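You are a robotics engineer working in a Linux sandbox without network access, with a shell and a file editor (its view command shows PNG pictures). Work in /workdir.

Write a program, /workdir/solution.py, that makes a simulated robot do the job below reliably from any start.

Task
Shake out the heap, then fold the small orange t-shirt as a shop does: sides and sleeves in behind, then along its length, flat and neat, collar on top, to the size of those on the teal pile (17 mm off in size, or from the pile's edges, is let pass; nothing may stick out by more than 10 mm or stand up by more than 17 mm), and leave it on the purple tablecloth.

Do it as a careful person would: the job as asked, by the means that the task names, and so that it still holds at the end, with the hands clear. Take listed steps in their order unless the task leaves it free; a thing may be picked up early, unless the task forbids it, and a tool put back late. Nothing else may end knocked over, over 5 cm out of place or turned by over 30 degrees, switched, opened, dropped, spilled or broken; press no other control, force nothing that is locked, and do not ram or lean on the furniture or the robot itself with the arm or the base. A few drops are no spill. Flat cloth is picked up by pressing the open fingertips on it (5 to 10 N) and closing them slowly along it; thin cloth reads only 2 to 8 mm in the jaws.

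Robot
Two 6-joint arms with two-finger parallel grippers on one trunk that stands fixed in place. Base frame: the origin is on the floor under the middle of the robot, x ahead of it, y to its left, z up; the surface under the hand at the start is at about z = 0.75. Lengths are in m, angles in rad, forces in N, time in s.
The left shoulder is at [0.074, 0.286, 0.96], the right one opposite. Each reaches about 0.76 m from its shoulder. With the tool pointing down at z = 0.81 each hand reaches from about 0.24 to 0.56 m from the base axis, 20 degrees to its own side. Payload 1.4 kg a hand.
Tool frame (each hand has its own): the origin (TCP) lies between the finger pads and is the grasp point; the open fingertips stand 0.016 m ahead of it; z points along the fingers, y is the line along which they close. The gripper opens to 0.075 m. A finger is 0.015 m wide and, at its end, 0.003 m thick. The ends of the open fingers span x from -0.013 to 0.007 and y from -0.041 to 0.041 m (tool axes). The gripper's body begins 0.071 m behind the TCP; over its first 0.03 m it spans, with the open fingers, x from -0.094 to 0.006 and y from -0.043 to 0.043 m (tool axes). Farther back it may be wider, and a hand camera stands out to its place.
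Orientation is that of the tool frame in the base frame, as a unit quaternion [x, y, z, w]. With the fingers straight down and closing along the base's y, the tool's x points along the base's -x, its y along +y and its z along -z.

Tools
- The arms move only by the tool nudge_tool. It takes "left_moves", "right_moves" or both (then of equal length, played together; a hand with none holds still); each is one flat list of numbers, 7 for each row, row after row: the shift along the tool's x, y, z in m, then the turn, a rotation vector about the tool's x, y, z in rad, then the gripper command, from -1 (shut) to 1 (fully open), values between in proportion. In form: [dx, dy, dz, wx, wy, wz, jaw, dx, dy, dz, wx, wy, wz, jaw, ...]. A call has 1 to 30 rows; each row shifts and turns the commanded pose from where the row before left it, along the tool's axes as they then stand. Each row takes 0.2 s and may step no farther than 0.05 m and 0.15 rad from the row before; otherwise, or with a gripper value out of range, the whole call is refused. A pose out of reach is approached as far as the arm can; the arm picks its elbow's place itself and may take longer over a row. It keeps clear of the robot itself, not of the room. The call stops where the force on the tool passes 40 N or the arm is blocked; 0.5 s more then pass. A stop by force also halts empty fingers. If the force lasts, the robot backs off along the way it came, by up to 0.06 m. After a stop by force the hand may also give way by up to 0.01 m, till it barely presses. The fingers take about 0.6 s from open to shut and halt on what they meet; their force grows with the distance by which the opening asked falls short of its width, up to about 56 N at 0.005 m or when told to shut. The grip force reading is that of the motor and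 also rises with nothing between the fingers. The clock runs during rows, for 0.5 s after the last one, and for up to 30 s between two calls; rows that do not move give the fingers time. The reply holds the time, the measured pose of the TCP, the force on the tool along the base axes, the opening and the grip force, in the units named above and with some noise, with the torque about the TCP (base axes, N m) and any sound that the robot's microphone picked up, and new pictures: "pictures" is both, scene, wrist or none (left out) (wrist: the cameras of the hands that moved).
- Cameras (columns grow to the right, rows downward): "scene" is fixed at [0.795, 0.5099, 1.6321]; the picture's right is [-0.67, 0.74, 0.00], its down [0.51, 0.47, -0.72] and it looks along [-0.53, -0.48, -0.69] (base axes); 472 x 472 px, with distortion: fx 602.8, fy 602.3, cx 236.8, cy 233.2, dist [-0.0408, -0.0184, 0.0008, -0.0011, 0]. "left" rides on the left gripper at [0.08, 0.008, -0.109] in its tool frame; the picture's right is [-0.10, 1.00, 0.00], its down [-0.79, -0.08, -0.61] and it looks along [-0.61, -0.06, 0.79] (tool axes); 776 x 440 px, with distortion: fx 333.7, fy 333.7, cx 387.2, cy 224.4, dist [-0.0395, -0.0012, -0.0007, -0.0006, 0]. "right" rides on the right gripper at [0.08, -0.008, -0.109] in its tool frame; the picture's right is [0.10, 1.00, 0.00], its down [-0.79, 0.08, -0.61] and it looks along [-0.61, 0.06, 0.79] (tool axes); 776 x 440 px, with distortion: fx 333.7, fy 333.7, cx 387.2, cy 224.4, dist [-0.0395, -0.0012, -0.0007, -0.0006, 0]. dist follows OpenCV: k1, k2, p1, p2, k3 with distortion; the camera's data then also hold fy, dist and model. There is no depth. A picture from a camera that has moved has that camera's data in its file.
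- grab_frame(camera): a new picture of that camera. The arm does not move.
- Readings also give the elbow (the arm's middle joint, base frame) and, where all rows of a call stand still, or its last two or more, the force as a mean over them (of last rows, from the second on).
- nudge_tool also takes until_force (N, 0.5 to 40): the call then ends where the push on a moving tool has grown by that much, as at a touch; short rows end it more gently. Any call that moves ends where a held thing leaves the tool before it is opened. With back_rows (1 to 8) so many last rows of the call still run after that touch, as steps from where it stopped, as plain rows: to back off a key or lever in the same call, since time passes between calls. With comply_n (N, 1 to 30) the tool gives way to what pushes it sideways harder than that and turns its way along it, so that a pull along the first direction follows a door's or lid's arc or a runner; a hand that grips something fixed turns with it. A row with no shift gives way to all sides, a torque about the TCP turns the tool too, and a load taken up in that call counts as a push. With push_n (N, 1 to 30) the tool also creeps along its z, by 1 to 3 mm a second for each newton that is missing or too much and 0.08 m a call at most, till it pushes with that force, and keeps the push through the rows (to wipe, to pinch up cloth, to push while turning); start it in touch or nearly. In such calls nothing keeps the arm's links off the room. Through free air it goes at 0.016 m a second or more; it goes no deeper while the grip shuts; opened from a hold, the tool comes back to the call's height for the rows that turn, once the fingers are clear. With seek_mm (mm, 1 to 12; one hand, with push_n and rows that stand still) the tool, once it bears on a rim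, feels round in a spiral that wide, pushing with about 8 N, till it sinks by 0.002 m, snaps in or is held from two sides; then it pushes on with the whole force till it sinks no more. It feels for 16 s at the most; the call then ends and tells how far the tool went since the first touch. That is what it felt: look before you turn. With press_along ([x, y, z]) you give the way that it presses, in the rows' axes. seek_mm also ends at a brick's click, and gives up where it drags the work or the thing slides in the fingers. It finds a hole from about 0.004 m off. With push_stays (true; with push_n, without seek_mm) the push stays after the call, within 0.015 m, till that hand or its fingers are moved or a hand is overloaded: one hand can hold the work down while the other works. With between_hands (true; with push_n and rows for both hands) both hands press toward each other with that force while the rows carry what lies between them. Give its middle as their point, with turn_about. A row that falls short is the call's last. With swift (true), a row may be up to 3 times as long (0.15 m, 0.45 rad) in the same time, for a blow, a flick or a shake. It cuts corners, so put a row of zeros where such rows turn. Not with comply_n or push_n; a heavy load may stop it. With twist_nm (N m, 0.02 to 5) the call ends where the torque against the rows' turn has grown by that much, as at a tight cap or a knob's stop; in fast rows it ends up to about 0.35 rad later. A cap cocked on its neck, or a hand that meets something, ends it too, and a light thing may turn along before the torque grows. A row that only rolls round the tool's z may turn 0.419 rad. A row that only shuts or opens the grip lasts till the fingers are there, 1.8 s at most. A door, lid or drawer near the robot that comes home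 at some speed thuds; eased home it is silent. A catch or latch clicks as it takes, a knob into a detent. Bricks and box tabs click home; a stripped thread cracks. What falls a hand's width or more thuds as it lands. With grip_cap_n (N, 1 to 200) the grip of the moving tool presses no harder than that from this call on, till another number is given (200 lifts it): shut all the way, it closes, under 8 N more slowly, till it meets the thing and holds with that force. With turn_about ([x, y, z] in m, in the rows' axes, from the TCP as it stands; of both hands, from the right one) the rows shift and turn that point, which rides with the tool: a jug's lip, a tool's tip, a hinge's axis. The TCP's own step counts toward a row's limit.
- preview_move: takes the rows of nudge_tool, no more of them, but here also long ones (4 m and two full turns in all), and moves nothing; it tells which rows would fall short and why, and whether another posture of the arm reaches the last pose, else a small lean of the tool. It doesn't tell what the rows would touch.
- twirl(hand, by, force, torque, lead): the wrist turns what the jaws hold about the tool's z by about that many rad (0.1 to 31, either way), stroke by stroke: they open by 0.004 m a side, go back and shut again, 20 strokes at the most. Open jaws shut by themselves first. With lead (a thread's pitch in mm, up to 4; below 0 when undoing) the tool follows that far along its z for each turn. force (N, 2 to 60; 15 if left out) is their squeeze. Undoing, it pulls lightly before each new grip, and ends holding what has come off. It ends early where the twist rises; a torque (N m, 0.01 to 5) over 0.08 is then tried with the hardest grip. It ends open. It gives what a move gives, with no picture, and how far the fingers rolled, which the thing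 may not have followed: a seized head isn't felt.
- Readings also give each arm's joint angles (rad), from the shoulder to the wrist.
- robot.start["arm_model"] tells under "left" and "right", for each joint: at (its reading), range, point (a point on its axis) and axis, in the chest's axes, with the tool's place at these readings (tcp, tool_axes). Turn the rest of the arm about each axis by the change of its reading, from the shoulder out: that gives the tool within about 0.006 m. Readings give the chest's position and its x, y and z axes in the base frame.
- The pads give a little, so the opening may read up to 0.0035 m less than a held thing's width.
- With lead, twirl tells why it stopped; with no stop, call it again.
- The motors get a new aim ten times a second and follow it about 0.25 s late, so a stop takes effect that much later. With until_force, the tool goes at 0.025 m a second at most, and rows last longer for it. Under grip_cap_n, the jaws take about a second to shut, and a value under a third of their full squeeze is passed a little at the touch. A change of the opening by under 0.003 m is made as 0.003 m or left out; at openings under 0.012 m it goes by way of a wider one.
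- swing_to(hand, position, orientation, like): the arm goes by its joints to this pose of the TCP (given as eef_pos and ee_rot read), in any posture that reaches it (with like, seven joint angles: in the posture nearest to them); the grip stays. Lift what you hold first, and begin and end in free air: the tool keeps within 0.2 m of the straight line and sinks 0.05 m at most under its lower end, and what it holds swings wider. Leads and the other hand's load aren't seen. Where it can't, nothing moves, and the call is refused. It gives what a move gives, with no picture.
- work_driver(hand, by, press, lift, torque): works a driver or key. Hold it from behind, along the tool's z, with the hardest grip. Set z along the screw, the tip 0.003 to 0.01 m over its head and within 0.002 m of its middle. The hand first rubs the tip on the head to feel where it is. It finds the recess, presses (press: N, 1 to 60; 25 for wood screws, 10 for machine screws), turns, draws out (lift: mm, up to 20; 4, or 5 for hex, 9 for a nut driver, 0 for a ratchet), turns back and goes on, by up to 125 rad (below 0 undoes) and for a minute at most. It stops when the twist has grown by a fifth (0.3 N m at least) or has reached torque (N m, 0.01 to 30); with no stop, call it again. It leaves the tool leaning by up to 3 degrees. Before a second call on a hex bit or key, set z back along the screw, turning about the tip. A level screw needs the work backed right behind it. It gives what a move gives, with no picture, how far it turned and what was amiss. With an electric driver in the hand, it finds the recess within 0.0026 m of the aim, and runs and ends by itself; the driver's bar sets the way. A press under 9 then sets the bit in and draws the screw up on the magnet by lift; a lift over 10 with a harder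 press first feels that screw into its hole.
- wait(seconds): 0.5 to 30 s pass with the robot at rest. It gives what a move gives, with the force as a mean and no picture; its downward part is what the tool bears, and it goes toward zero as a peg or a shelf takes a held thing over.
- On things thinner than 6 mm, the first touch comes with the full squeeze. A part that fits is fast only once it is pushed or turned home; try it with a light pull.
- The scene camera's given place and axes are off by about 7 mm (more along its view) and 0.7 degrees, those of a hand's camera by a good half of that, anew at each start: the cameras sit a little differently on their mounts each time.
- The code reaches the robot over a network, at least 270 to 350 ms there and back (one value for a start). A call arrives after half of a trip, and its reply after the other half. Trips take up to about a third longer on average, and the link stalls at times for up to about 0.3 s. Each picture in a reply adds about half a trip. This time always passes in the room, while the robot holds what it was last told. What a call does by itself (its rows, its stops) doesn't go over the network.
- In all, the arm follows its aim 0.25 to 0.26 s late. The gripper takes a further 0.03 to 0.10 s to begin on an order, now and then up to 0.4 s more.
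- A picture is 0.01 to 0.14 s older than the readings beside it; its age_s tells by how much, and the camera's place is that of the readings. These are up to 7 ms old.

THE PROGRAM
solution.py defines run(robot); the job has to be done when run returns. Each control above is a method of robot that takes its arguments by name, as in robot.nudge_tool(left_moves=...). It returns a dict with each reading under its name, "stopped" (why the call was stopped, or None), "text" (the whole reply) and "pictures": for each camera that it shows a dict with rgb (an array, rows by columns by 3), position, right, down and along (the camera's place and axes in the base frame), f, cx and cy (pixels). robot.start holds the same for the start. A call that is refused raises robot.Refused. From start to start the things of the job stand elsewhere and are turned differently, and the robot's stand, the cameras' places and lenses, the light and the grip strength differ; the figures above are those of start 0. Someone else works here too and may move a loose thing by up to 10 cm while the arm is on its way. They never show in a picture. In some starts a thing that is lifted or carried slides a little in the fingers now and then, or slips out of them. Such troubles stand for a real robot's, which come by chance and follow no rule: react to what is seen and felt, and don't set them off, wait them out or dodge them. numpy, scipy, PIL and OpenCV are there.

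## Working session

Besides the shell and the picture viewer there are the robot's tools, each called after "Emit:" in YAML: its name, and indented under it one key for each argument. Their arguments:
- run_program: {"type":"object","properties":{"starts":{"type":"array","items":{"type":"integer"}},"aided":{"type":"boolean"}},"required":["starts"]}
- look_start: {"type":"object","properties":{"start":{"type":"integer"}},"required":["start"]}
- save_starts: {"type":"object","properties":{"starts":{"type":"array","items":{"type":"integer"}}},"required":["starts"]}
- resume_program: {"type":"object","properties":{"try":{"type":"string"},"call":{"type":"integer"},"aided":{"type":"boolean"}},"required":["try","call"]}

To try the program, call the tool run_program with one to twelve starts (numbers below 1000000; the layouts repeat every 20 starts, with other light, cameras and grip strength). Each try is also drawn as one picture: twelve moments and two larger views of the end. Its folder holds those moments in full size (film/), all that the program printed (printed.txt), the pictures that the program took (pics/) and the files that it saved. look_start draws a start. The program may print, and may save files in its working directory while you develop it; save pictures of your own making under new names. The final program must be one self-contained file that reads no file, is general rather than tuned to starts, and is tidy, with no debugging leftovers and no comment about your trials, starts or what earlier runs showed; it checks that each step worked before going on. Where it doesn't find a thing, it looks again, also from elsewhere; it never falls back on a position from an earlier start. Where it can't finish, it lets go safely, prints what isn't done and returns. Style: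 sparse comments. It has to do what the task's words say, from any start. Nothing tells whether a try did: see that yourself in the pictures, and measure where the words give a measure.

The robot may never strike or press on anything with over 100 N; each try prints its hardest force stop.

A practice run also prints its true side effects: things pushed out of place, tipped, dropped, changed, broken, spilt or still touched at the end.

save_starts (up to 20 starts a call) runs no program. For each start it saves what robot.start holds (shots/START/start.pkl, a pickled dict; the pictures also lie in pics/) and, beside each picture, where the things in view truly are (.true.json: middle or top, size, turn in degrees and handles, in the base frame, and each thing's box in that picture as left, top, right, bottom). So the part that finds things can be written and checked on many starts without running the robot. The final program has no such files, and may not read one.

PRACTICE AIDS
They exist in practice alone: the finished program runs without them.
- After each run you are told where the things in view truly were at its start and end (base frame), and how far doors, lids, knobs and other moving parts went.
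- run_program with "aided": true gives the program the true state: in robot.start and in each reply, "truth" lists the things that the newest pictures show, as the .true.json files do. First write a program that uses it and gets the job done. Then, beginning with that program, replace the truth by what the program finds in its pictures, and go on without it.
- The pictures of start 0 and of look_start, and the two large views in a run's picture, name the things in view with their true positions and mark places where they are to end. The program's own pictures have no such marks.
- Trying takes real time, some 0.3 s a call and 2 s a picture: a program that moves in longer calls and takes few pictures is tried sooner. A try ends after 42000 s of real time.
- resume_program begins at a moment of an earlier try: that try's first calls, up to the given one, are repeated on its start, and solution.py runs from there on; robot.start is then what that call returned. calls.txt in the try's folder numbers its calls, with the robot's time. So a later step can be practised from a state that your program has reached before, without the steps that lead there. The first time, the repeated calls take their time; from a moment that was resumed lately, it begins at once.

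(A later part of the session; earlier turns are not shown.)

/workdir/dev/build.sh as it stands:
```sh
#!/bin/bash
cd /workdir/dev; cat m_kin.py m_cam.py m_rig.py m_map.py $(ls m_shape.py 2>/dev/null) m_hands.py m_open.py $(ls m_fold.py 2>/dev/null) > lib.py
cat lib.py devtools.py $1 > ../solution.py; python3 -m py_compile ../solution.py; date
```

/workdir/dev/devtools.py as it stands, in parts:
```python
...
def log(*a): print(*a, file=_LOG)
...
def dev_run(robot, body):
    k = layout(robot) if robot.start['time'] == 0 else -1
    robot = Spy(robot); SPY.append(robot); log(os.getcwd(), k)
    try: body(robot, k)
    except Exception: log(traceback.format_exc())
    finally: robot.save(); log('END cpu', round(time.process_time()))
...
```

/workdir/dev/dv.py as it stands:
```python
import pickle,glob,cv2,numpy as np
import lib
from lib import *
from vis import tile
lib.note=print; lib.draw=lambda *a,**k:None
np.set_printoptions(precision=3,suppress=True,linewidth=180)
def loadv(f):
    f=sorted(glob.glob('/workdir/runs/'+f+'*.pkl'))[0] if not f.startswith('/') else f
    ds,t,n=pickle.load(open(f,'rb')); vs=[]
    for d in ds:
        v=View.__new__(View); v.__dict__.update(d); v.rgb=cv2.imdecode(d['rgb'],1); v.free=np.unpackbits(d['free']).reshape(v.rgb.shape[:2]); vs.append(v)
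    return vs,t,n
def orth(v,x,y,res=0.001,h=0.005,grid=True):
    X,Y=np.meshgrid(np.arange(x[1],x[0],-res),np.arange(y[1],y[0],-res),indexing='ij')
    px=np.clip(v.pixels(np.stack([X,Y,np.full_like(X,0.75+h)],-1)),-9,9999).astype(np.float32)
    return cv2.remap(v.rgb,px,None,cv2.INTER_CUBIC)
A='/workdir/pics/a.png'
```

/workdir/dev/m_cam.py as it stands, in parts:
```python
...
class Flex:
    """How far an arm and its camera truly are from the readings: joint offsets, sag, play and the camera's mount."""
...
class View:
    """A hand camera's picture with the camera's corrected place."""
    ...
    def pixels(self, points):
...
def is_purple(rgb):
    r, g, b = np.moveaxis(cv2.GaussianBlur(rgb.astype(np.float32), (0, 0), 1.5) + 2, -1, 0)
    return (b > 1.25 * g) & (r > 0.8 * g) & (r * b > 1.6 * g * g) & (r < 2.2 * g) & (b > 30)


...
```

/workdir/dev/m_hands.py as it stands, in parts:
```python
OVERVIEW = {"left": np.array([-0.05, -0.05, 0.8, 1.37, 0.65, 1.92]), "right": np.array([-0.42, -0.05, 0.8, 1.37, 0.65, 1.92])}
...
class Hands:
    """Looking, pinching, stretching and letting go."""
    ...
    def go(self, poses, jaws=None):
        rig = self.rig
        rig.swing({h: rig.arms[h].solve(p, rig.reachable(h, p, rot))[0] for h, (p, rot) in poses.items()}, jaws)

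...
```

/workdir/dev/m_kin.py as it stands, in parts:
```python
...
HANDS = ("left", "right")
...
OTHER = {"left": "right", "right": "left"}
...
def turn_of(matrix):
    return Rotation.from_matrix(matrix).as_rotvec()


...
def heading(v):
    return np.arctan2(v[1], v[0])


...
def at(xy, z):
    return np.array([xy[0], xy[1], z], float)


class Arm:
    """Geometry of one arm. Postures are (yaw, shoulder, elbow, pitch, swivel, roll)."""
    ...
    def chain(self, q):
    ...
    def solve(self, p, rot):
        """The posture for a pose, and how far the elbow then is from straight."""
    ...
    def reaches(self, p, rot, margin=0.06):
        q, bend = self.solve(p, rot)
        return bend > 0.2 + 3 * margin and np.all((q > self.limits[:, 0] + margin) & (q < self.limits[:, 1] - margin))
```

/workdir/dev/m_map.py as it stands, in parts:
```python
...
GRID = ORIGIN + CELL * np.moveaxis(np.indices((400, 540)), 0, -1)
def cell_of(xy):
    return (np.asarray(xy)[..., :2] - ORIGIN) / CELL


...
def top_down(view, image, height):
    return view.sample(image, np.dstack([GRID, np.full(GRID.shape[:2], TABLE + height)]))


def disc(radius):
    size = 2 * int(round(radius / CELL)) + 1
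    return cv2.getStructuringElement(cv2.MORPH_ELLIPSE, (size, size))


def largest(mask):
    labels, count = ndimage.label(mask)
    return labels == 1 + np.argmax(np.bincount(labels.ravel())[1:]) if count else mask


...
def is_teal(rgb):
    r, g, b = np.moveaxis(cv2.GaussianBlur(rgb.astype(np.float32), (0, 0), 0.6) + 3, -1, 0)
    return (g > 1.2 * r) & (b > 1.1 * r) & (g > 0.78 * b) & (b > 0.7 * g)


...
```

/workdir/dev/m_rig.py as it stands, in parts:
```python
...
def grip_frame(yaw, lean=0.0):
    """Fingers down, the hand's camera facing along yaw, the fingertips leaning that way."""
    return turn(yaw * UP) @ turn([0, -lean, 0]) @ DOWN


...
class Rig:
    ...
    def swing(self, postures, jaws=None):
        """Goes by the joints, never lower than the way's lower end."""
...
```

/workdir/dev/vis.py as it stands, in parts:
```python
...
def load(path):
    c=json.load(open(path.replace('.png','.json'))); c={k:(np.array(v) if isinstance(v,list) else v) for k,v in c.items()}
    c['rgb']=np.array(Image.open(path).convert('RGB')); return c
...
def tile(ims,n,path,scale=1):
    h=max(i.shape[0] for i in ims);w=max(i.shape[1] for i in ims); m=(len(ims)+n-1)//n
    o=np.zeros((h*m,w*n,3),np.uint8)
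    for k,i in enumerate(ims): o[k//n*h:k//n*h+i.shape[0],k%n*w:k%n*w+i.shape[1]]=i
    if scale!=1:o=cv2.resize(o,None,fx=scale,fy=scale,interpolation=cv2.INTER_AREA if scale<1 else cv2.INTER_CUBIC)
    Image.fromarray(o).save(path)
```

View /workdir/pics/a.png

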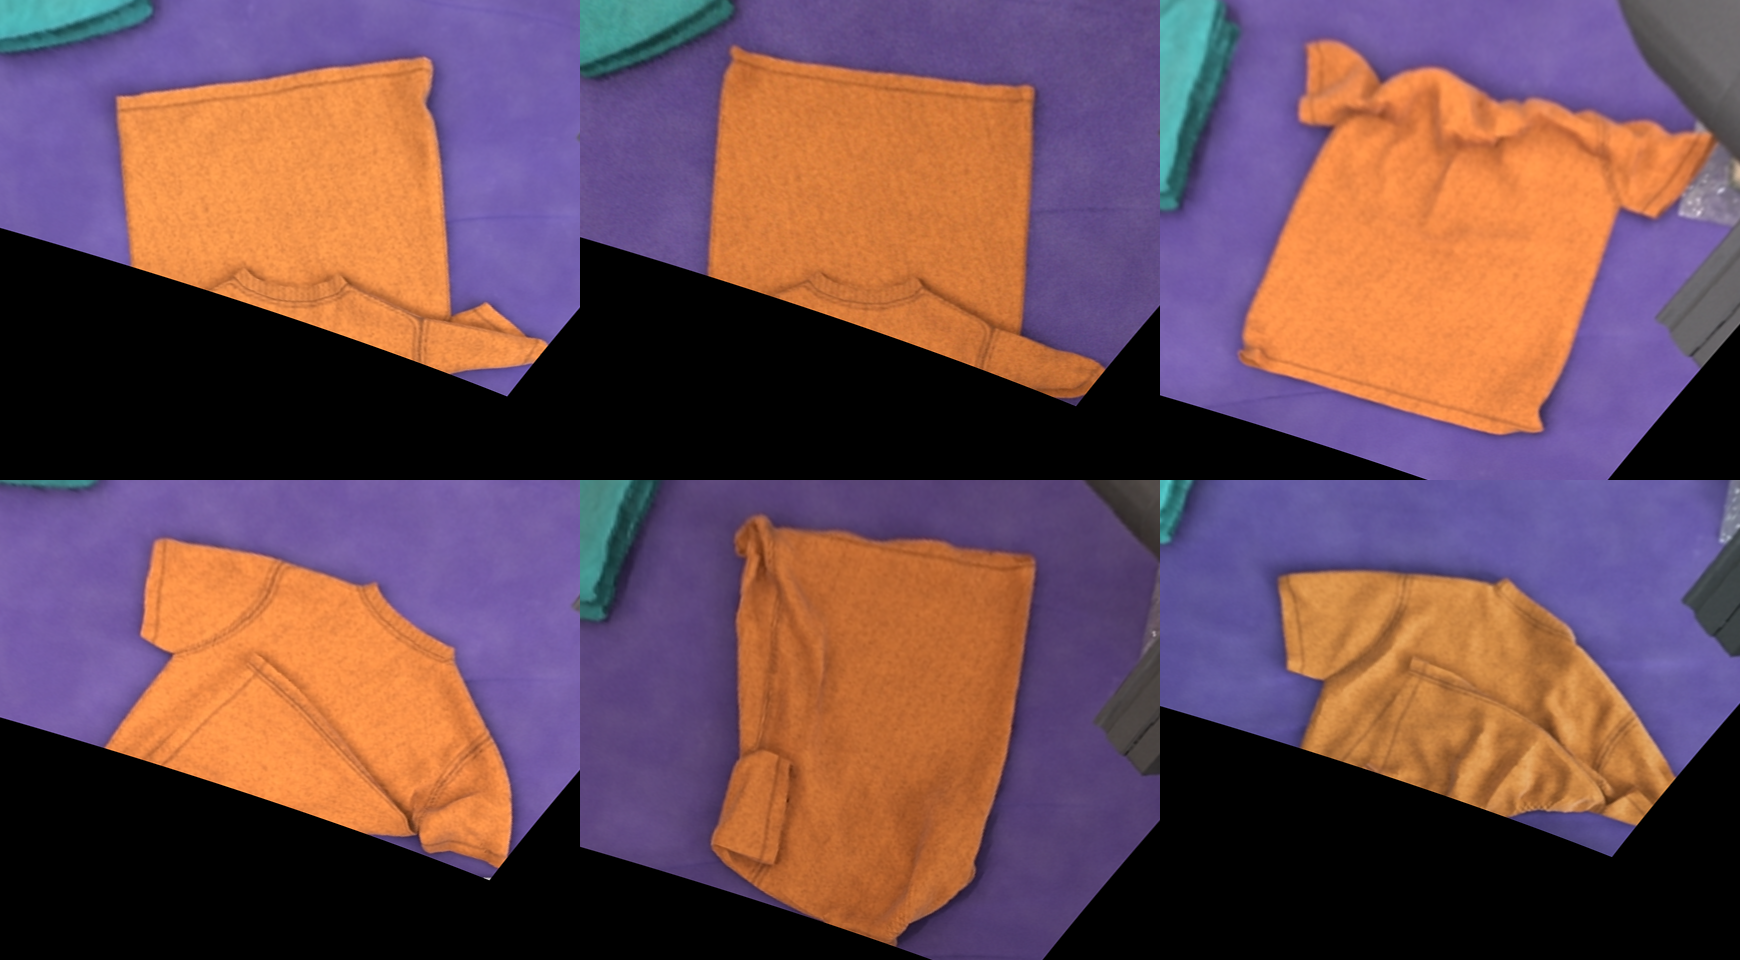

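```bash
cd /workdir/runs; for i in 0 5 7 9 10; do echo "== $i"; grep -E "^(  stretch|span)" 008_start$i/log.txt | sed 's/  stretch//' | cut -c1-18| tr '\n' ';'; echo; done; grep -B7 "SETBACK stopped" 008_start7/log.txt | cut -c1-330;  grep -B3 "SETBACK stopped" 008_start{3,9}/log.txt -h | cut -c1-330; grep -m1 -B2 "SETBACK a pose" 008_start2/log.txt | cut -c1-500; sed -n '/^#22 /,/^#36 /p' 008_start9/log.txt | cut -c1-200
```

```text
== 0
 0.404 0.0 0.8; 0.437 -0.0 1.8; 0.468 0.001 1.8; 0.494 0.007 3.0; 0.515 0.018 3.8; 0.531 0.033 7.9;span 0.52632522416; 0.274 0.023 5.5;span 0.26853122445;
== 5
 0.449 0.001 1.4; 0.481 0.001 1.8; 0.51 0.004 3.7; 0.536 0.01 4.2; 0.558 0.02 5.6; 0.579 0.031 7.8;span 0.57431618471; 0.449 0.003 1.6; 0.482 0.002 1.3; 0.511 0.005 2.4; 0.536 0.012 4.3; 0.558 0.022 4.5;span 0.55348740221;
== 7
 0.446 0.002 1.2; 0.476 0.005 2.7; 0.5 0.012 4.4; 0.522 0.022 5.6;span 0.51731219455; 0.45 0.002 0.8; 0.478 0.006 2.0; 0.501 0.015 4.8; 0.521 0.027 6.6;span 0.51557859776; 0.441 0.002 1.2; 0.473 0.002 2.6; 0.495 0.012 4.4; 0.515 0.024 6.6;span 0.51004779018;
== 9
 0.451 0.001 1.5; 0.482 0.002 2.0; 0.511 0.005 1.4; 0.536 0.012 3.8; 0.558 0.022 5.6;span 0.55332529410; 0.45 0.002 1.0; 0.481 0.003 2.4; 0.506 0.01 3.0; 0.526 0.022 5.2;span 0.52096932471; 0.447 0.002 1.8; 0.476 0.005 2.4; 0.501 0.012 2.2; 0.521 0.024 5.9;span 0.51569682206;
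== 10
 0.449 0.003 1.7; 0.479 0.005 1.6; 0.508 0.008 2.7; 0.533 0.015 4.2; 0.555 0.025 5.5;span 0.54973262789; 0.449 0.003 1.3; 0.48 0.004 1.8; 0.506 0.01 2.2; 0.527 0.021 4.4;span 0.52204680360;
      truth [[0.547, -0.266, 0.753], [0.514, 0.047, 0.757], [0.234, 0.097, 0.751], [0.267, -0.37, 0.763]] [0.325, -0.128, 0.756] 0.71 0.777
   -> d14_hover
#101 [ 1660|   0.0] grab_  camera=right taken
      truth [[0.547, -0.266, 0.753], [0.514, 0.047, 0.757], [0.234, 0.097, 0.751], [0.267, -0.37, 0.763]] [0.325, -0.128, 0.756] 0.71 0.777
   -> d15_hover
#102 [ 1664| 230.0] nudge  left_moves=4 right_moves=4 | l [0.234 0.085 0.771] F=[-0.8, 0.8, 1.6] w=44.1 g=0.1 | r [ 0.544 -0.252  0.776] F=[-0.3, 0.6, 2.0] w=44.4 g=0.2
#103 [ 1680| 232.8] nudge  left_moves=10 right_moves=10 push_n=6 | l [0.234 0.084 0.769] F=[-1.3, 1.2, 2.1] w=22.2 g=0.1 | r [ 0.543 -0.253  0.769] F=[0.4, -0.1, 2.4] w=20.1 g=0.0 stopped in row 7 (right hand): the held thing left the tool; the commanded pose is now the measured one
SETBACK stopped in row 7 (right hand): the held thing left the tool; the commanded pose is now the measured one
   -> d14_hover
#96 [ 1659| 218.8] nudge  left_moves=4 right_moves=4 | l [0.249 0.123 0.765] F=[0.2, 1.2, 7.0] w=44.5 g=0.0 | r [ 0.451 -0.007  0.775] F=[0.4, 0.7, 1.9] w=44.2 g=0.1
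#97 [ 1707| 226.2] nudge  left_moves=10 right_moves=10 push_n=6 | l [0.246 0.122 0.765] F=[-0.9, 0.5, 4.0] w=21.8 g=2.7 | r [ 0.451 -0.005  0.771] F=[2.1, 1.2, 2.7] w=19.9 g=0.1 stopped in row 7 (right hand): the held thing left the tool; the commanded pose is now the measured one
SETBACK stopped in row 7 (right hand): the held thing left the tool; the commanded pose is now the measured one
--
   -> d18_hover
#116 [ 1895| 268.5] nudge  left_moves=4 | l [0.495 0.043 0.767] F=[-1.0, -0.3, 2.0] w=44.2 g=0.0
#117 [ 1916| 271.2] nudge  left_moves=10 push_n=6 | l [0.496 0.043 0.766] F=[-3.2, 2.6, 0.5] w=20.2 g=0.1 stopped in row 7 (left hand): the held thing left the tool; the commanded pose is now the measured one
SETBACK stopped in row 7 (left hand): the held thing left the tool; the commanded pose is now the measured one
--
   -> d13_hover
#90 [ 1377| 193.7] nudge  left_moves=4 right_moves=4 | l [0.26  0.088 0.77 ] F=[-0.5, 0.5, 4.2] w=44.5 g=0.0 | r [ 0.551 -0.014  0.765] F=[0.1, 0.2, 1.7] w=43.6 g=0.0
#91 [ 1397| 196.0] nudge  left_moves=10 right_moves=10 push_n=6 | l [0.258 0.087 0.77 ] F=[0.2, -0.2, 2.5] w=29.7 g=0.1 | r [ 0.551 -0.012  0.764] F=[-1.6, 0.4, 2.8] w=27.4 g=1.1 stopped in row 6 (left hand): the held thing left the tool; the commanded pose is now the measured one
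SETBACK stopped in row 6 (left hand): the held thing left the tool; the commanded pose is now the measured one
   -> d13_hover
#89 [ 1339| 197.8] nudge  right_moves=5 | r [0.222 0.11  0.799] F=[0.2, 0.7, 1.1] w=44.1 g=0.1 right hand out of reach, approached as far as the arm can: row 4 (row 4: the arm would meet the robot's body; short by 0.005 m and 0.0 rad)
SETBACK a pose was out of reach
#22 [  157|  45.2] nudge  left_moves=13 right_moves=13 | l [0.332 0.15  1.385] F=[1.0, 0.2, 0.9] w=0.0 g=40.8 | r [ 0.366 -0.264  1.376] F=[-1.4, 2.3, -2.9] w=0.0 g=40.4
#23 [  158|   0.0] grab_  camera=left taken
      truth [[0.435, 0.139, 0.752], [0.377, 0.129, 0.751], [0.331, 0.229, 0.751], [0.417, 0.056, 0.751]] [0.277, 0.154, 0.752] 0.2 0.868
#24 [  159|   0.0] grab_  camera=right taken
      truth [[0.435, 0.139, 0.752], [0.377, 0.129, 0.751], [0.331, 0.229, 0.751], [0.417, 0.056, 0.751]] [0.277, 0.154, 0.752] 0.2 0.868
   -> d02_look
area 0.028744 0.2
#25 [  170|  50.5] nudge  left_moves=12 | l [0.33  0.225 0.886] F=[-0.2, 0.3, 1.5] w=44.5 g=0.1
#26 [  171|   0.0] grab_  camera=left taken
      truth [[0.435, 0.139, 0.752], [0.377, 0.129, 0.751], [0.331, 0.229, 0.751], [0.417, 0.056, 0.751]] [0.277, 0.154, 0.752] 0.2 0.868
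   -> d03_hover
#27 [  176|  52.9] nudge  left_moves=5 | l [0.329 0.227 0.77 ] F=[1.7, -0.6, -0.3] w=44.5 g=0.0
#28 [  208|  57.5] nudge  left_moves=10 push_n=6 | l [0.323 0.225 0.768] F=[-0.9, 1.6, 8.4] w=3.2 g=35.7
#29 [  220|  59.0] nudge  left_moves=3 | l [0.332 0.228 0.802] F=[0.8, 0.1, -2.9] w=3.2 g=35.6
#30 [  237|  60.6] nudge  right_moves=4 | r [ 0.352 -0.394  1.377] F=[-0.3, -0.2, -2.0] w=0.0 g=40.9
#31 [  295|  66.3] nudge  left_moves=24 | l [ 0.429 -0.149  1.303] F=[-2.2, 2.7, -4.7] w=3.1 g=34.7
#32 [  316|  68.4] nudge  left_moves=6 swift=True | l [ 0.431 -0.15   1.305] F=[-2.2, 2.9, -4.5] w=3.1 g=35.4
#33 [  364|  72.8] nudge  left_moves=17 | l [0.296 0.195 0.881] F=[0.4, -0.2, 0.1] w=2.9 g=34.2
#34 [  385|  74.4] nudge  right_moves=4 | r [ 0.365 -0.262  1.376] F=[0.7, -1.3, 2.9] w=0.0 g=40.5
#35 [  389|   0.0] grab_  camera=right taken
      truth [[0.394, -0.122, 0.751], [0.36, -0.07, 0.781], [0.298, 0.201, 0.862], [0.433, -0.203, 0.751]] [0.315, 0.0, 0.752] 0.32 0.878
   -> d04_tail
hang left 0.454 w 0.0029 full 0.35
#36 [  436|  78.8] nudge  right_moves=14 | r [ 0.44  -0.196  0.845] F=[-0.3, 0.4, 1.3] w=44.5 g=0.0
```

```bash
cd /workdir/dev; python3 - <<'E'
from dv import *
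from PIL import Image
ims=[]
for i in range(12):
    L=sorted(glob.glob(f'/workdir/runs/008_start{i}/d*tail.png'))[:2]
    ims+=[np.array(Image.open(f))[170:370,90:390] for f in L]
tile(ims,6,A)
E
```

```text
(no output)
```

View /workdir/pics/a.png

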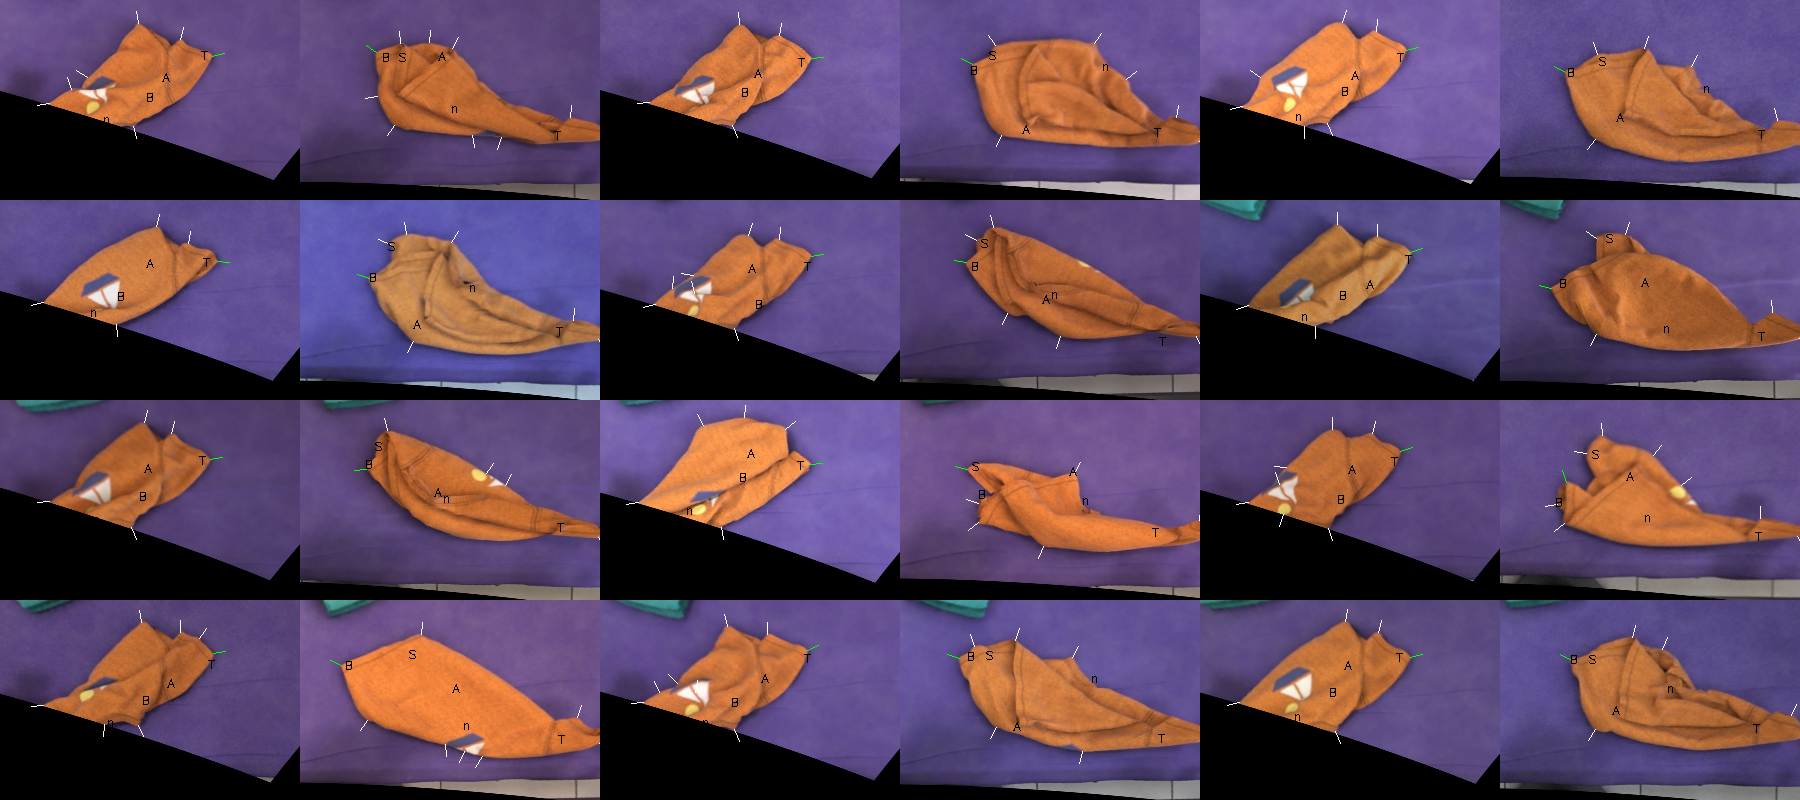

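```bash
cd /workdir/dev; python3 - <<'E'
from dv import *
for i in range(12):
    vs,t,n=loadv(f'008_start{i}/d01')
    pur=np.zeros(GRID.shape[:2],bool)
    for v in vs[:4]: pur|=top_down(v,is_purple(v.rgb)*v.free,0)>0.5
    pur=largest(cv2.morphologyEx(pur.astype(np.uint8),cv2.MORPH_OPEN,disc(0.006))>0)
    edge=[GRID[:,int(cell_of([0,y])[1])][pur[:,int(cell_of([0,y])[1])]][:,0].min() for y in (0.0,-0.15,-0.3)]
    teal=largest(top_down(vs[1],is_teal(vs[1].rgb)*vs[1].free,0.0)>0.5); P=GRID[teal]
    print(i,np.array(edge),'pile x for y<:',[round(P[P[:,1]<y][:,0].min(),3) if (P[:,1]<y).any() else None for y in (-0.04,0,0.04,0.08,0.12,0.16)])
ims=[]
for f,k in [('008_start2/d10',0),('008_start10/d08',0),('008_start9/d11',0),('008_start7/d13',0)]:
    vs,t,n=loadv(f); im=orth(vs[k],(0.18,0.6),(-0.42,0.18),0.0007); ims.append(im)
tile(ims,2,A)
E
```

```text
0 [0.188 0.19  0.192] pile x for y<: [None, None, np.float64(0.674), np.float64(0.576), np.float64(0.574), np.float64(0.574)]
1 [0.222 0.208 0.192] pile x for y<: [None, None, np.float64(0.692), np.float64(0.588), np.float64(0.586), np.float64(0.586)]
2 [0.194 0.196 0.198] pile x for y<: [None, None, np.float64(0.732), np.float64(0.592), np.float64(0.592), np.float64(0.592)]
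3 [0.234 0.22  0.192] pile x for y<: [None, None, np.float64(0.696), np.float64(0.584), np.float64(0.584), np.float64(0.584)]
4 [0.204 0.208 0.21 ] pile x for y<: [np.float64(0.642), np.float64(0.612), np.float64(0.59), np.float64(0.572), np.float64(0.568), np.float64(0.568)]
5 [0.192 0.198 0.2  ] pile x for y<: [None, None, np.float64(0.668), np.float64(0.586), np.float64(0.524), np.float64(0.524)]
6 [0.212 0.192 0.186] pile x for y<: [None, None, np.float64(0.56), np.float64(0.55), np.float64(0.546), np.float64(0.542)]
7 [0.186 0.188 0.188] pile x for y<: [None, None, np.float64(0.58), np.float64(0.568), np.float64(0.56), np.float64(0.554)]
8 [0.22  0.208 0.202] pile x for y<: [None, None, np.float64(0.622), np.float64(0.61), np.float64(0.606), np.float64(0.604)]
9 [0.198 0.198 0.2  ] pile x for y<: [None, None, np.float64(0.582), np.float64(0.562), np.float64(0.548), np.float64(0.538)]
10 [0.192 0.198 0.202] pile x for y<: [None, np.float64(0.694), np.float64(0.584), np.float64(0.528), np.float64(0.528), np.float64(0.528)]
11 [0.188 0.188 0.186] pile x for y<: [None, None, None, np.float64(0.562), np.float64(0.554), np.float64(0.548)]
```

View /workdir/pics/a.png

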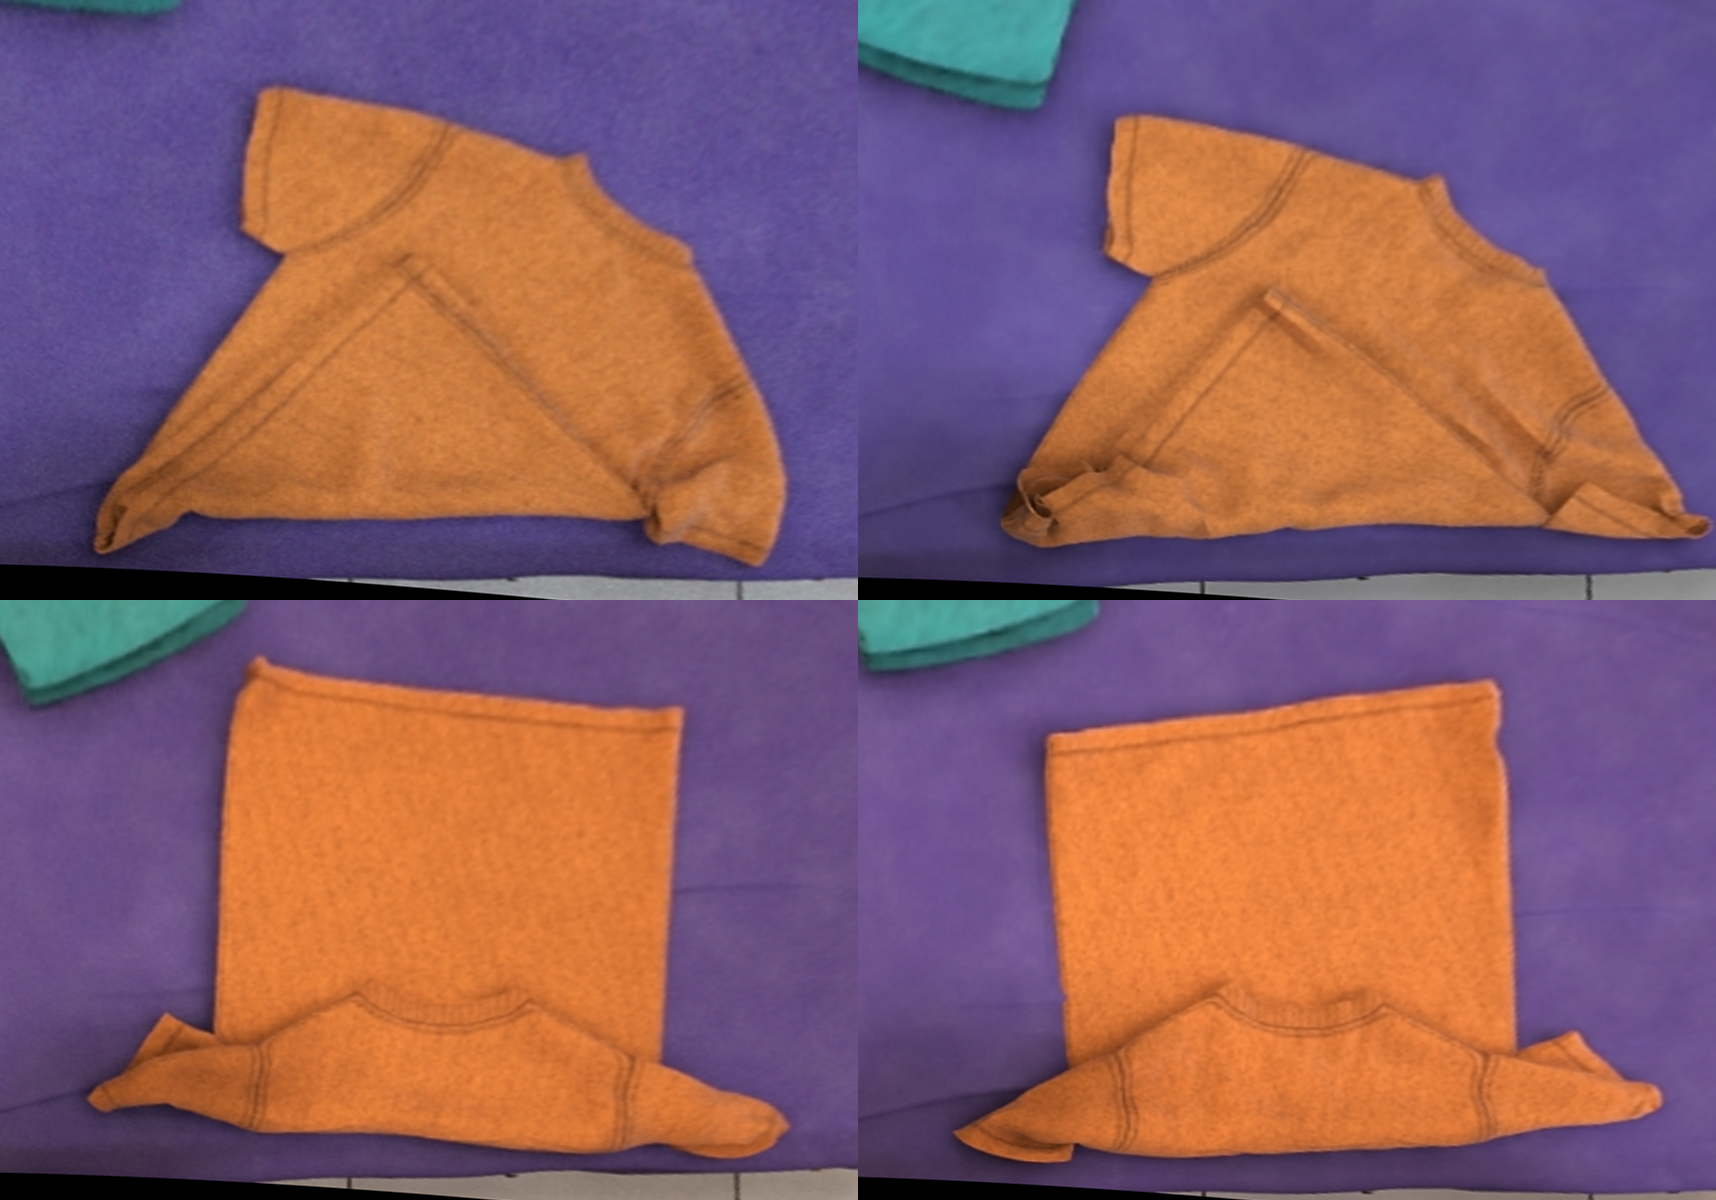

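```bash
cd /workdir/dev; cat > e4.py <<'E'
def body(robot,k):
    w=Hands(robot); rig=w.rig; rng=np.random.default_rng(k); out=[]
    rig.swing({'left':np.r_[0.5,OVERVIEW['left'][1:]]})
    w.go({'right':(np.array([0.42,-0.15,0.9]),grip_frame(0.3))})
    arm=rig.arms['right']; t0=time.time()
    while len(out)<260:
        y=rng.uniform(-0.5,0.28); z=rng.choice([0.77,0.77,0.8,0.85,0.92,1.0,1.15])
        rad=heading(np.array([0.22,y])-arm.base); rot=grip_frame(rad+rng.uniform(-1.8,1.8),rng.uniform(-0.6,0.7))
        p=np.array([0.34,y,z])
        if not (arm.reaches(p,rot) and arm.reaches(p-[0.12,0,0],rot)): continue
        rows=[]; old=rig.sent['right']
        for new in [(p,rot),(p-[0.28,0,0],rot)]:
            rows+=[*old[1].T@(new[0]-old[0]),*turn_of(old[1].T@new[1]),0.2]; old=new
        try: txt=robot.r.preview_move(right_moves=[float(x) for x in rows])['text']
        except robot.Refused as e: txt=str(e)
        out.append((p,rot,txt))
    pickle.dump(out,open('probe.pkl','wb')); log(time.time()-t0)
def run(robot): dev_run(robot,body)
E
./build.sh e4.py
```

```text
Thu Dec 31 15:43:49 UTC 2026
```

Emit:
run_program:
  starts: [0,1,2]
  aided: true

```text
start 0: the program ran to its end; ended at 104 s after 262 calls; force stops 0; side effects: none; picture: runs/009_start0/film.png
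truly, at the start (base frame, m): purple tablecloth top [0.48, -0.14, 0.75], turned -90.0 degrees; small orange t-shirt middle [0.365, 0.132, 0.784], its own corners (two of the hem, then the upper outer ends) [[0.435, 0.139, 0.752], [0.377, 0.129, 0.751], [0.331, 0.229, 0.751], [0.417, 0.056, 0.751]], the middle of its top edge [0.277, 0.154, 0.752], 20% lying open
truly, at the end (base frame, m): purple tablecloth top [0.48, -0.14, 0.75], turned -90.0 degrees; small orange t-shirt middle [0.365, 0.132, 0.784], its own corners (two of the hem, then the upper outer ends) [[0.435, 0.139, 0.752], [0.377, 0.129, 0.751], [0.331, 0.229, 0.751], [0.417, 0.056, 0.751]], the middle of its top edge [0.277, 0.154, 0.752], 20% lying open; folded teal t-shirt middle [0.709, 0.113, 0.76], turned -110.0 degrees; folded teal t-shirt middle [0.713, 0.12, 0.781], turned -107.0 degrees

start 1: the program ran to its end; ended at 87 s after 262 calls; force stops 0; side effects: none; picture: runs/009_start1/film.png
truly, at the start (base frame, m): purple tablecloth top [0.48, -0.14, 0.75], turned -90.0 degrees; small orange t-shirt middle [0.365, 0.132, 0.784], its own corners (two of the hem, then the upper outer ends) [[0.435, 0.139, 0.752], [0.377, 0.129, 0.751], [0.331, 0.229, 0.751], [0.417, 0.056, 0.751]], the middle of its top edge [0.277, 0.154, 0.752], 20% lying open; folded teal t-shirt middle [0.711, 0.139, 0.781], turned -102.0 degrees; folded teal t-shirt middle [0.707, 0.128, 0.76], turned -104.0 degrees
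truly, at the end (base frame, m): purple tablecloth top [0.48, -0.14, 0.75], turned -90.0 degrees; small orange t-shirt middle [0.365, 0.132, 0.784], its own corners (two of the hem, then the upper outer ends) [[0.435, 0.139, 0.752], [0.377, 0.129, 0.751], [0.331, 0.229, 0.751], [0.417, 0.056, 0.751]], the middle of its top edge [0.277, 0.154, 0.752], 20% lying open; folded teal t-shirt middle [0.707, 0.128, 0.76], turned -104.0 degrees; folded teal t-shirt middle [0.711, 0.139, 0.781], turned -102.0 degrees

start 2: the program ran to its end; ended at 86 s after 262 calls; force stops 0; side effects: none; picture: runs/009_start2/film.png
truly, at the start (base frame, m): purple tablecloth top [0.48, -0.14, 0.75], turned -90.0 degrees; small orange t-shirt middle [0.365, 0.132, 0.784], its own corners (two of the hem, then the upper outer ends) [[0.435, 0.139, 0.752], [0.377, 0.129, 0.751], [0.331, 0.229, 0.751], [0.417, 0.056, 0.751]], the middle of its top edge [0.277, 0.154, 0.752], 20% lying open; folded teal t-shirt middle [0.711, 0.134, 0.781], turned -94.0 degrees; folded teal t-shirt middle [0.709, 0.122, 0.76], turned -96.0 degrees
truly, at the end (base frame, m): purple tablecloth top [0.48, -0.14, 0.75], turned -90.0 degrees; small orange t-shirt middle [0.365, 0.132, 0.784], its own corners (two of the hem, then the upper outer ends) [[0.435, 0.139, 0.752], [0.377, 0.129, 0.751], [0.331, 0.229, 0.751], [0.417, 0.056, 0.751]], the middle of its top edge [0.277, 0.154, 0.752], 20% lying open; folded teal t-shirt middle [0.709, 0.122, 0.76], turned -96.0 degrees; folded teal t-shirt middle [0.711, 0.134, 0.781], turned -94.0 degrees
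```

```bash
cd /workdir/dev; python3 - <<'E'
from dv import *
import re,collections
D=[d for i in range(3) for d in pickle.load(open(f'/workdir/runs/009_start{i}/probe.pkl','rb'))]
c=collections.Counter(re.sub(r'-?[\d.]{3,}','N',d[2])[:170] for d in D)
for k,v in c.most_common(12): print(v,k)
E
```

```text
599 right hand would fall short: row 2 (row 2: the arm would meet the robot's body; short by N m and N rad; no clear posture reaches the last pose from here)
83 every row is in reach
55 right hand would fall short: row 2 (row 2: the arm would meet the robot's body; short by N m and N rad; no clear posture reaches the last pose from here; it does with the
16 right hand would fall short: row 2 (row 2: joint 4 at its end (1 is at the shoulder); short by N m and N rad; no clear posture reaches the last pose from here; it does wi
16 right hand would fall short: row 2 (row 2: joint 4 at its end (1 is at the shoulder); short by N m and N rad; no clear posture reaches the last pose from here)
6 right hand would fall short: row 2 (row 2: the arm would meet the robot's body; short by N m and N rad; another posture of the arm reaches the last pose)
2 right hand would fall short: row 2 (row 2: joint 6 at its end (1 is at the shoulder); short by N m and N rad; no clear posture reaches the last pose from here; it does wi
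2 right hand would fall short: row 2 (row 2: joint 6 at its end (1 is at the shoulder); short by N m and N rad; no clear posture reaches the last pose from here)
1 right hand would fall short: row 2 (row 2: the arm would meet the other arm; short by N m and N rad; no clear posture reaches the last pose from here; it does with the to
```

```bash
cd /workdir/dev; python3 - <<'E'
from dv import *
import re,collections
import matplotlib; matplotlib.use('Agg'); import matplotlib.pyplot as plt
E
cat > t_probe.py <<'E'
from dv import *
import re
st=pickle.load(open('/workdir/shots/0/start.pkl','rb')); arm=Arm(st['arm_model']['right'],st['chest position'])
D=[d for i in range(3) for d in pickle.load(open(f'/workdir/runs/009_start{i}/probe.pkl','rb'))]
hit=[];free=[]
for p,R,t in D:
    m=re.search(r"short by ([\d.]+) m and ([\d.]+) rad",t); s=float(m[1]) if m else 0
    e=p-[0.28-s,0,0]
    if "robot's body" in t and float(m[2])<0.02: hit.append((e,R))
    for x in np.arange(e[0]+0.015,0.34,0.04): free.append((at((x,e[1]),e[2]),R))
if __name__=='__main__':
    print(len(hit),len(free))
    T=np.array([[*p,np.degrees(heading(-R[:,0])),np.degrees(np.arcsin(-R[2,0]))] for p,R in hit])
    for z in (0.77,0.85,0.92,1.0):
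        print('z',z)
        for y0 in np.arange(-0.5,0.28,0.1):
            S=T[(abs(T[:,2]-z)<0.01)&(T[:,1]>=y0)&(T[:,1]<y0+0.1)]; S=S[np.argsort(S[:,0])]
            print(' y %.1f'%y0,' '.join('%.3f(%d,%d)'%(s[0],s[3],s[4]) for s in S[np.unique(np.linspace(0,len(S)-1,7).astype(int))]) if len(S) else '')
E
python3 t_probe.py
```

```text
660 2939
z 0.77
 y -0.5 0.104(-101,7) 0.165(8,-33) 0.188(33,-26) 0.206(20,13) 0.223(-93,-23) 0.247(-124,27) 0.315(-11,31)
 y -0.4 0.161(3,-31) 0.184(16,-6) 0.209(0,1) 0.224(-84,-32) 0.233(62,19) 0.249(-105,0) 0.306(19,30)
 y -0.3 0.161(-3,-32) 0.193(17,0) 0.210(63,-33) 0.222(56,1) 0.231(92,19) 0.246(59,40) 0.304(12,22)
 y -0.2 0.168(-3,-17) 0.200(49,-28) 0.218(-68,-25) 0.239(127,30) 0.258(135,16) 0.284(140,-28) 0.316(-12,34)
 y -0.1 0.166(-9,-28) 0.192(-39,-27) 0.215(39,6) 0.234(100,32) 0.250(139,23) 0.286(154,-12) 0.317(16,40)
 y -0.0 0.171(-9,-19) 0.192(8,9) 0.233(101,35) 0.248(154,23) 0.274(140,0) 0.292(161,-23) 0.318(-14,36)
 y 0.1 0.191(11,7) 0.215(39,6) 0.237(61,28) 0.263(154,10) 0.288(151,-17) 0.308(14,28) 0.318(5,34)
 y 0.2 0.292(35,38)
z 0.85
 y -0.5 0.085(-106,39) 0.159(-24,25) 0.165(-12,7) 0.184(13,-9) 0.193(22,26) 0.206(-58,-24) 0.209(-93,12)
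 y -0.4 0.184(15,9) 0.196(-26,-13) 0.203(47,11) 0.206(-50,-33) 0.209(-63,21) 0.215(-45,5) 0.234(93,-28)
 y -0.3 0.184(8,-27) 0.200(41,-10) 0.203(-53,-12) 0.207(-49,31) 0.210(75,6) 0.212(98,0) 0.256(15,29)
 y -0.2 0.182(-6,28) 0.186(14,-15) 0.195(27,-23) 0.209(60,17) 0.212(102,8) 0.215(43,38) 0.260(108,-30)
 y -0.1 0.174(0,-9) 0.180(-4,25) 0.194(-24,-24) 0.200(-33,-33) 0.204(54,-2) 0.209(93,15) 0.212(101,8)
 y -0.0 0.178(2,27) 0.184(-5,36) 0.195(-27,22) 0.203(35,36) 0.206(59,8) 0.212(102,23) 0.218(118,-10)
 y 0.1 0.185(14,21) 0.190(17,29) 0.199(-30,32) 0.209(94,35) 0.210(104,28)
 y 0.2 0.198(27,38) 0.212(83,34)
z 0.92
 y -0.5 0.064(-122,29) 0.114(57,-2) 0.120(47,15) 0.121(10,-5) 0.123(-97,36) 0.179(-41,21) 0.226(-57,37)
 y -0.4 0.104(-91,-11) 0.136(-5,16) 0.162(-117,16) 0.170(16,-1) 0.174(-116,22) 0.180(-104,30) 0.253(10,24)
 y -0.3 0.106(17,-6) 0.144(-9,2) 0.174(-42,3) 0.182(107,-29) 0.183(19,-2) 0.190(92,17) 0.270(-7,35)
 y -0.2 0.069(107,-25) 0.073(-36,-12) 0.088(120,-31) 0.120(-37,7) 0.129(-31,-8) 0.168(58,9) 0.200(55,29)
 y -0.1 0.066(39,33) 0.066(37,32) 0.076(112,-12) 0.086(0,36) 0.089(-21,4) 0.127(-4,23) 0.131(142,-31)
 y -0.0 0.080(29,10) 0.081(26,18) 0.092(136,-28) 0.116(151,-31)
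 y 0.1 
 y 0.2 
z 1.0
 y -0.5 
 y -0.4 
 y -0.3 
 y -0.2 
 y -0.1 0.065(132,-7) 0.066(48,36) 0.072(117,16) 0.102(-21,13) 0.107(-20,18) 0.108(160,-13) 0.136(-3,31)
 y -0.0 
 y 0.1 0.074(52,36)
 y 0.2 Traceback (most recent call last):
  File "<stdin>", line 3, in <module>
ModuleNotFoundError: No module named 'matplotlib'
```

```bash
cd /workdir/dev; python3 - <<'E'
from t_probe import *
P=np.array([p for p,R in hit+free]); R=np.array([R for p,R in hit+free]); n=len(hit)
def gap(v):
    balls=v[6:].reshape(-1,3); C=P[:,None]+np.einsum('nij,kj->nki',R,np.c_[balls[:,0],0*balls[:,0],balls[:,1]])
    d=[]
    for lo,hi in (([-1,-v[1],v[2]],[v[0],v[1],v[3]]),([-1,-0.34,v[2]],[v[4],-0.26,v[5]])):
        d.append(np.linalg.norm(C-np.clip(C,lo,hi),axis=2)-balls[:,2])
    return np.min(d,axis=(0,2))
v0=np.r_[0.15,0.4,0.84,0.89,0.12,0.96, 0,-0.0,0.03, -0.02,-0.04,0.04,-0.044,-0.09,0.06,-0.044,-0.15,0.05,0.08,-0.112,0.03,0.03,-0.11,0.02]
def f(v):
    g=gap(v); return np.r_[g[:n],np.minimum(g[n:],0),0.3*(v-v0)]
r=least_squares(f,v0,loss='soft_l1',f_scale=0.004); g=gap(r.x)
print(r.x[:6]); print(r.x[6:].reshape(-1,3)); print(np.percentile(g[:n],[1,5,25,50,75,95,99]),np.percentile(g[n:],[0,1,5]))
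for i in np.argsort(-g[:n])[:10]: print(P[i],round(g[i],3),round(np.degrees(heading(-R[i][:,0]))),round(np.degrees(np.arcsin(-R[i][2,0]))))
E
```

```text
[0.175 0.434 0.767 0.866 0.119 1.013]
[[-0.002  0.046  0.009]
 [-0.022 -0.044  0.036]
 [-0.041 -0.062  0.062]
 [-0.034 -0.153  0.037]
 [ 0.078 -0.125  0.011]
 [ 0.03  -0.114  0.014]]
[-0.024 -0.014 -0.003  0.001  0.005  0.009  0.08 ] [-0.032 -0.004  0.001]
[ 0.066 -0.009  1.   ] 0.089 49 37
[0.074 0.101 1.   ] 0.089 53 37
[ 0.136 -0.012  1.   ] 0.087 -4 32
[ 0.129 -0.014  1.   ] 0.084 -12 25
[ 0.107 -0.066  1.   ] 0.082 -20 19
[ 0.072 -0.036  1.   ] 0.081 118 16
[ 0.102 -0.06   1.   ] 0.081 -21 13
[ 0.108 -0.033  1.   ] 0.08 161 -13
[ 0.065 -0.097  1.   ] 0.079 132 -7
[ 0.226 -0.448  0.92 ] 0.02 -57 38
```

```bash
cd /workdir/dev; python3 - <<'E'
from t_probe import *
P=np.array([p for p,R in hit]); R=np.array([R for p,R in hit]); ok=P[:,0]>0.15
B=np.array([[0,0,0,0.028],[-0.042,0,-0.068,0.074],[-0.034,0,-0.16,0.055],[0.08,0,-0.12,0.028]])
C=P[:,None]+np.einsum('nij,kj->nki',R,B[:,:3])
g=np.min([np.linalg.norm(C-np.clip(C,lo,hi),axis=2)-B[:,3] for lo,hi in (([-1,-0.42,0.76],[0.16,0.42,0.875]),([-1,-0.35,0.76],[0.11,0.35,1.02]))],axis=(0,2))
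print(np.percentile(g[ok],[1,5,25,50,75,95,99,100]))
# overview search
arms={h:Arm(st['arm_model'][h],st['chest position']) for h in HANDS}
X,Y=np.meshgrid(np.arange(0.16,0.78,0.03),np.arange(-0.52,0.3,0.03)); pts=np.c_[X.ravel(),Y.ravel(),np.full(X.size,0.75)]
pts=pts[~((pts[:,0]>0.6)&(pts[:,1]>0.05))]
rng=np.random.default_rng(0)
def mk(h):
    v=View(st['pictures'][h],h,np.array(st[h+'_joint angles'])[arms[h].used],0,Flex(arms[h])); p,R=arms[h].chain(v.q)[:2]
    return v,R.T@(v.position-p),R.T@v.axes
V={h:mk(h) for h in HANDS}
def balls(h,q):
    p,R,J,_=arms[h].chain(q)
    return np.r_[np.c_[np.r_[np.linspace(J[1],J[2],5),np.linspace(J[2],J[3],5),J[4:5]],np.full(11,0.055)],np.c_[p+B[:,:3]@R.T,B[:,3]]]
def score(Q,det=False):
    bl={h:balls(h,Q[h]) for h in HANDS}; seen=[];res=[]
    for h in HANDS:
        a=arms[h]; q=Q[h]
        p,R=a.chain(q)[:2]
        if not a.reaches(p,R,0.15) or np.abs(a.solve(p,R)[0]-q).max()>0.01: return -9
        v,cp,cR=V[h]; v.position=p+R@cp; v.axes=R@cR; px=v.pixels(pts)
        ins=(px[:,0]>20)&(px[:,0]<756)&(px[:,1]>20)&(px[:,1]<420); ins[ins]=v.free[px[ins,1].astype(int),px[ins,0].astype(int)]>0
        d=pts-v.position; L=np.linalg.norm(d,axis=1); d/=L[:,None]; ob=np.r_[bl[h][:10],bl[OTHER[h]]]; rel=ob[:,:3]-v.position
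        t=d@rel.T; ins&=~np.any((t>0)&((rel**2).sum(1)-t*t<ob[:,3]**2),axis=1)
        seen.append(ins); res.append(np.mean(L/np.abs(d[:,2])))
        if det: print(h,q.round(2).tolist(),v.position,v.axes[:,2],ins.mean(),res[-1])
    gap=np.min(np.linalg.norm(bl['left'][:,None,:3]-bl['right'][:,:3],axis=2)-bl['left'][:,3:]-bl['right'][:,3])
    return np.mean(seen)+2*np.mean(seen[0]|seen[1])-0.6*np.mean(res)-10*max(0,0.04-gap)
print(score(OVERVIEW,1))
for sl,sr in ((1,1),(1,-1),(-1,1),(-1,-1)):
    Q={'left':OVERVIEW['left']*[1,1,1,1,sl,sl],'right':OVERVIEW['right']*[sr,1,1,1,sr,sr]}; s=score(Q)
    for i in range(5000):
        N={h:Q[h]+rng.normal(size=6)*rng.choice([0.03,0.1,0.3])*(rng.random(6)<0.4) for h in HANDS}; n=score(N)
        if n>=s: Q,s=N,n
    print(score(Q,1))
E
```

```text
[-0.03  -0.028 -0.012 -0.002  0.004  0.011  0.017  0.023]
-9
-9
-9
-9
-9
```

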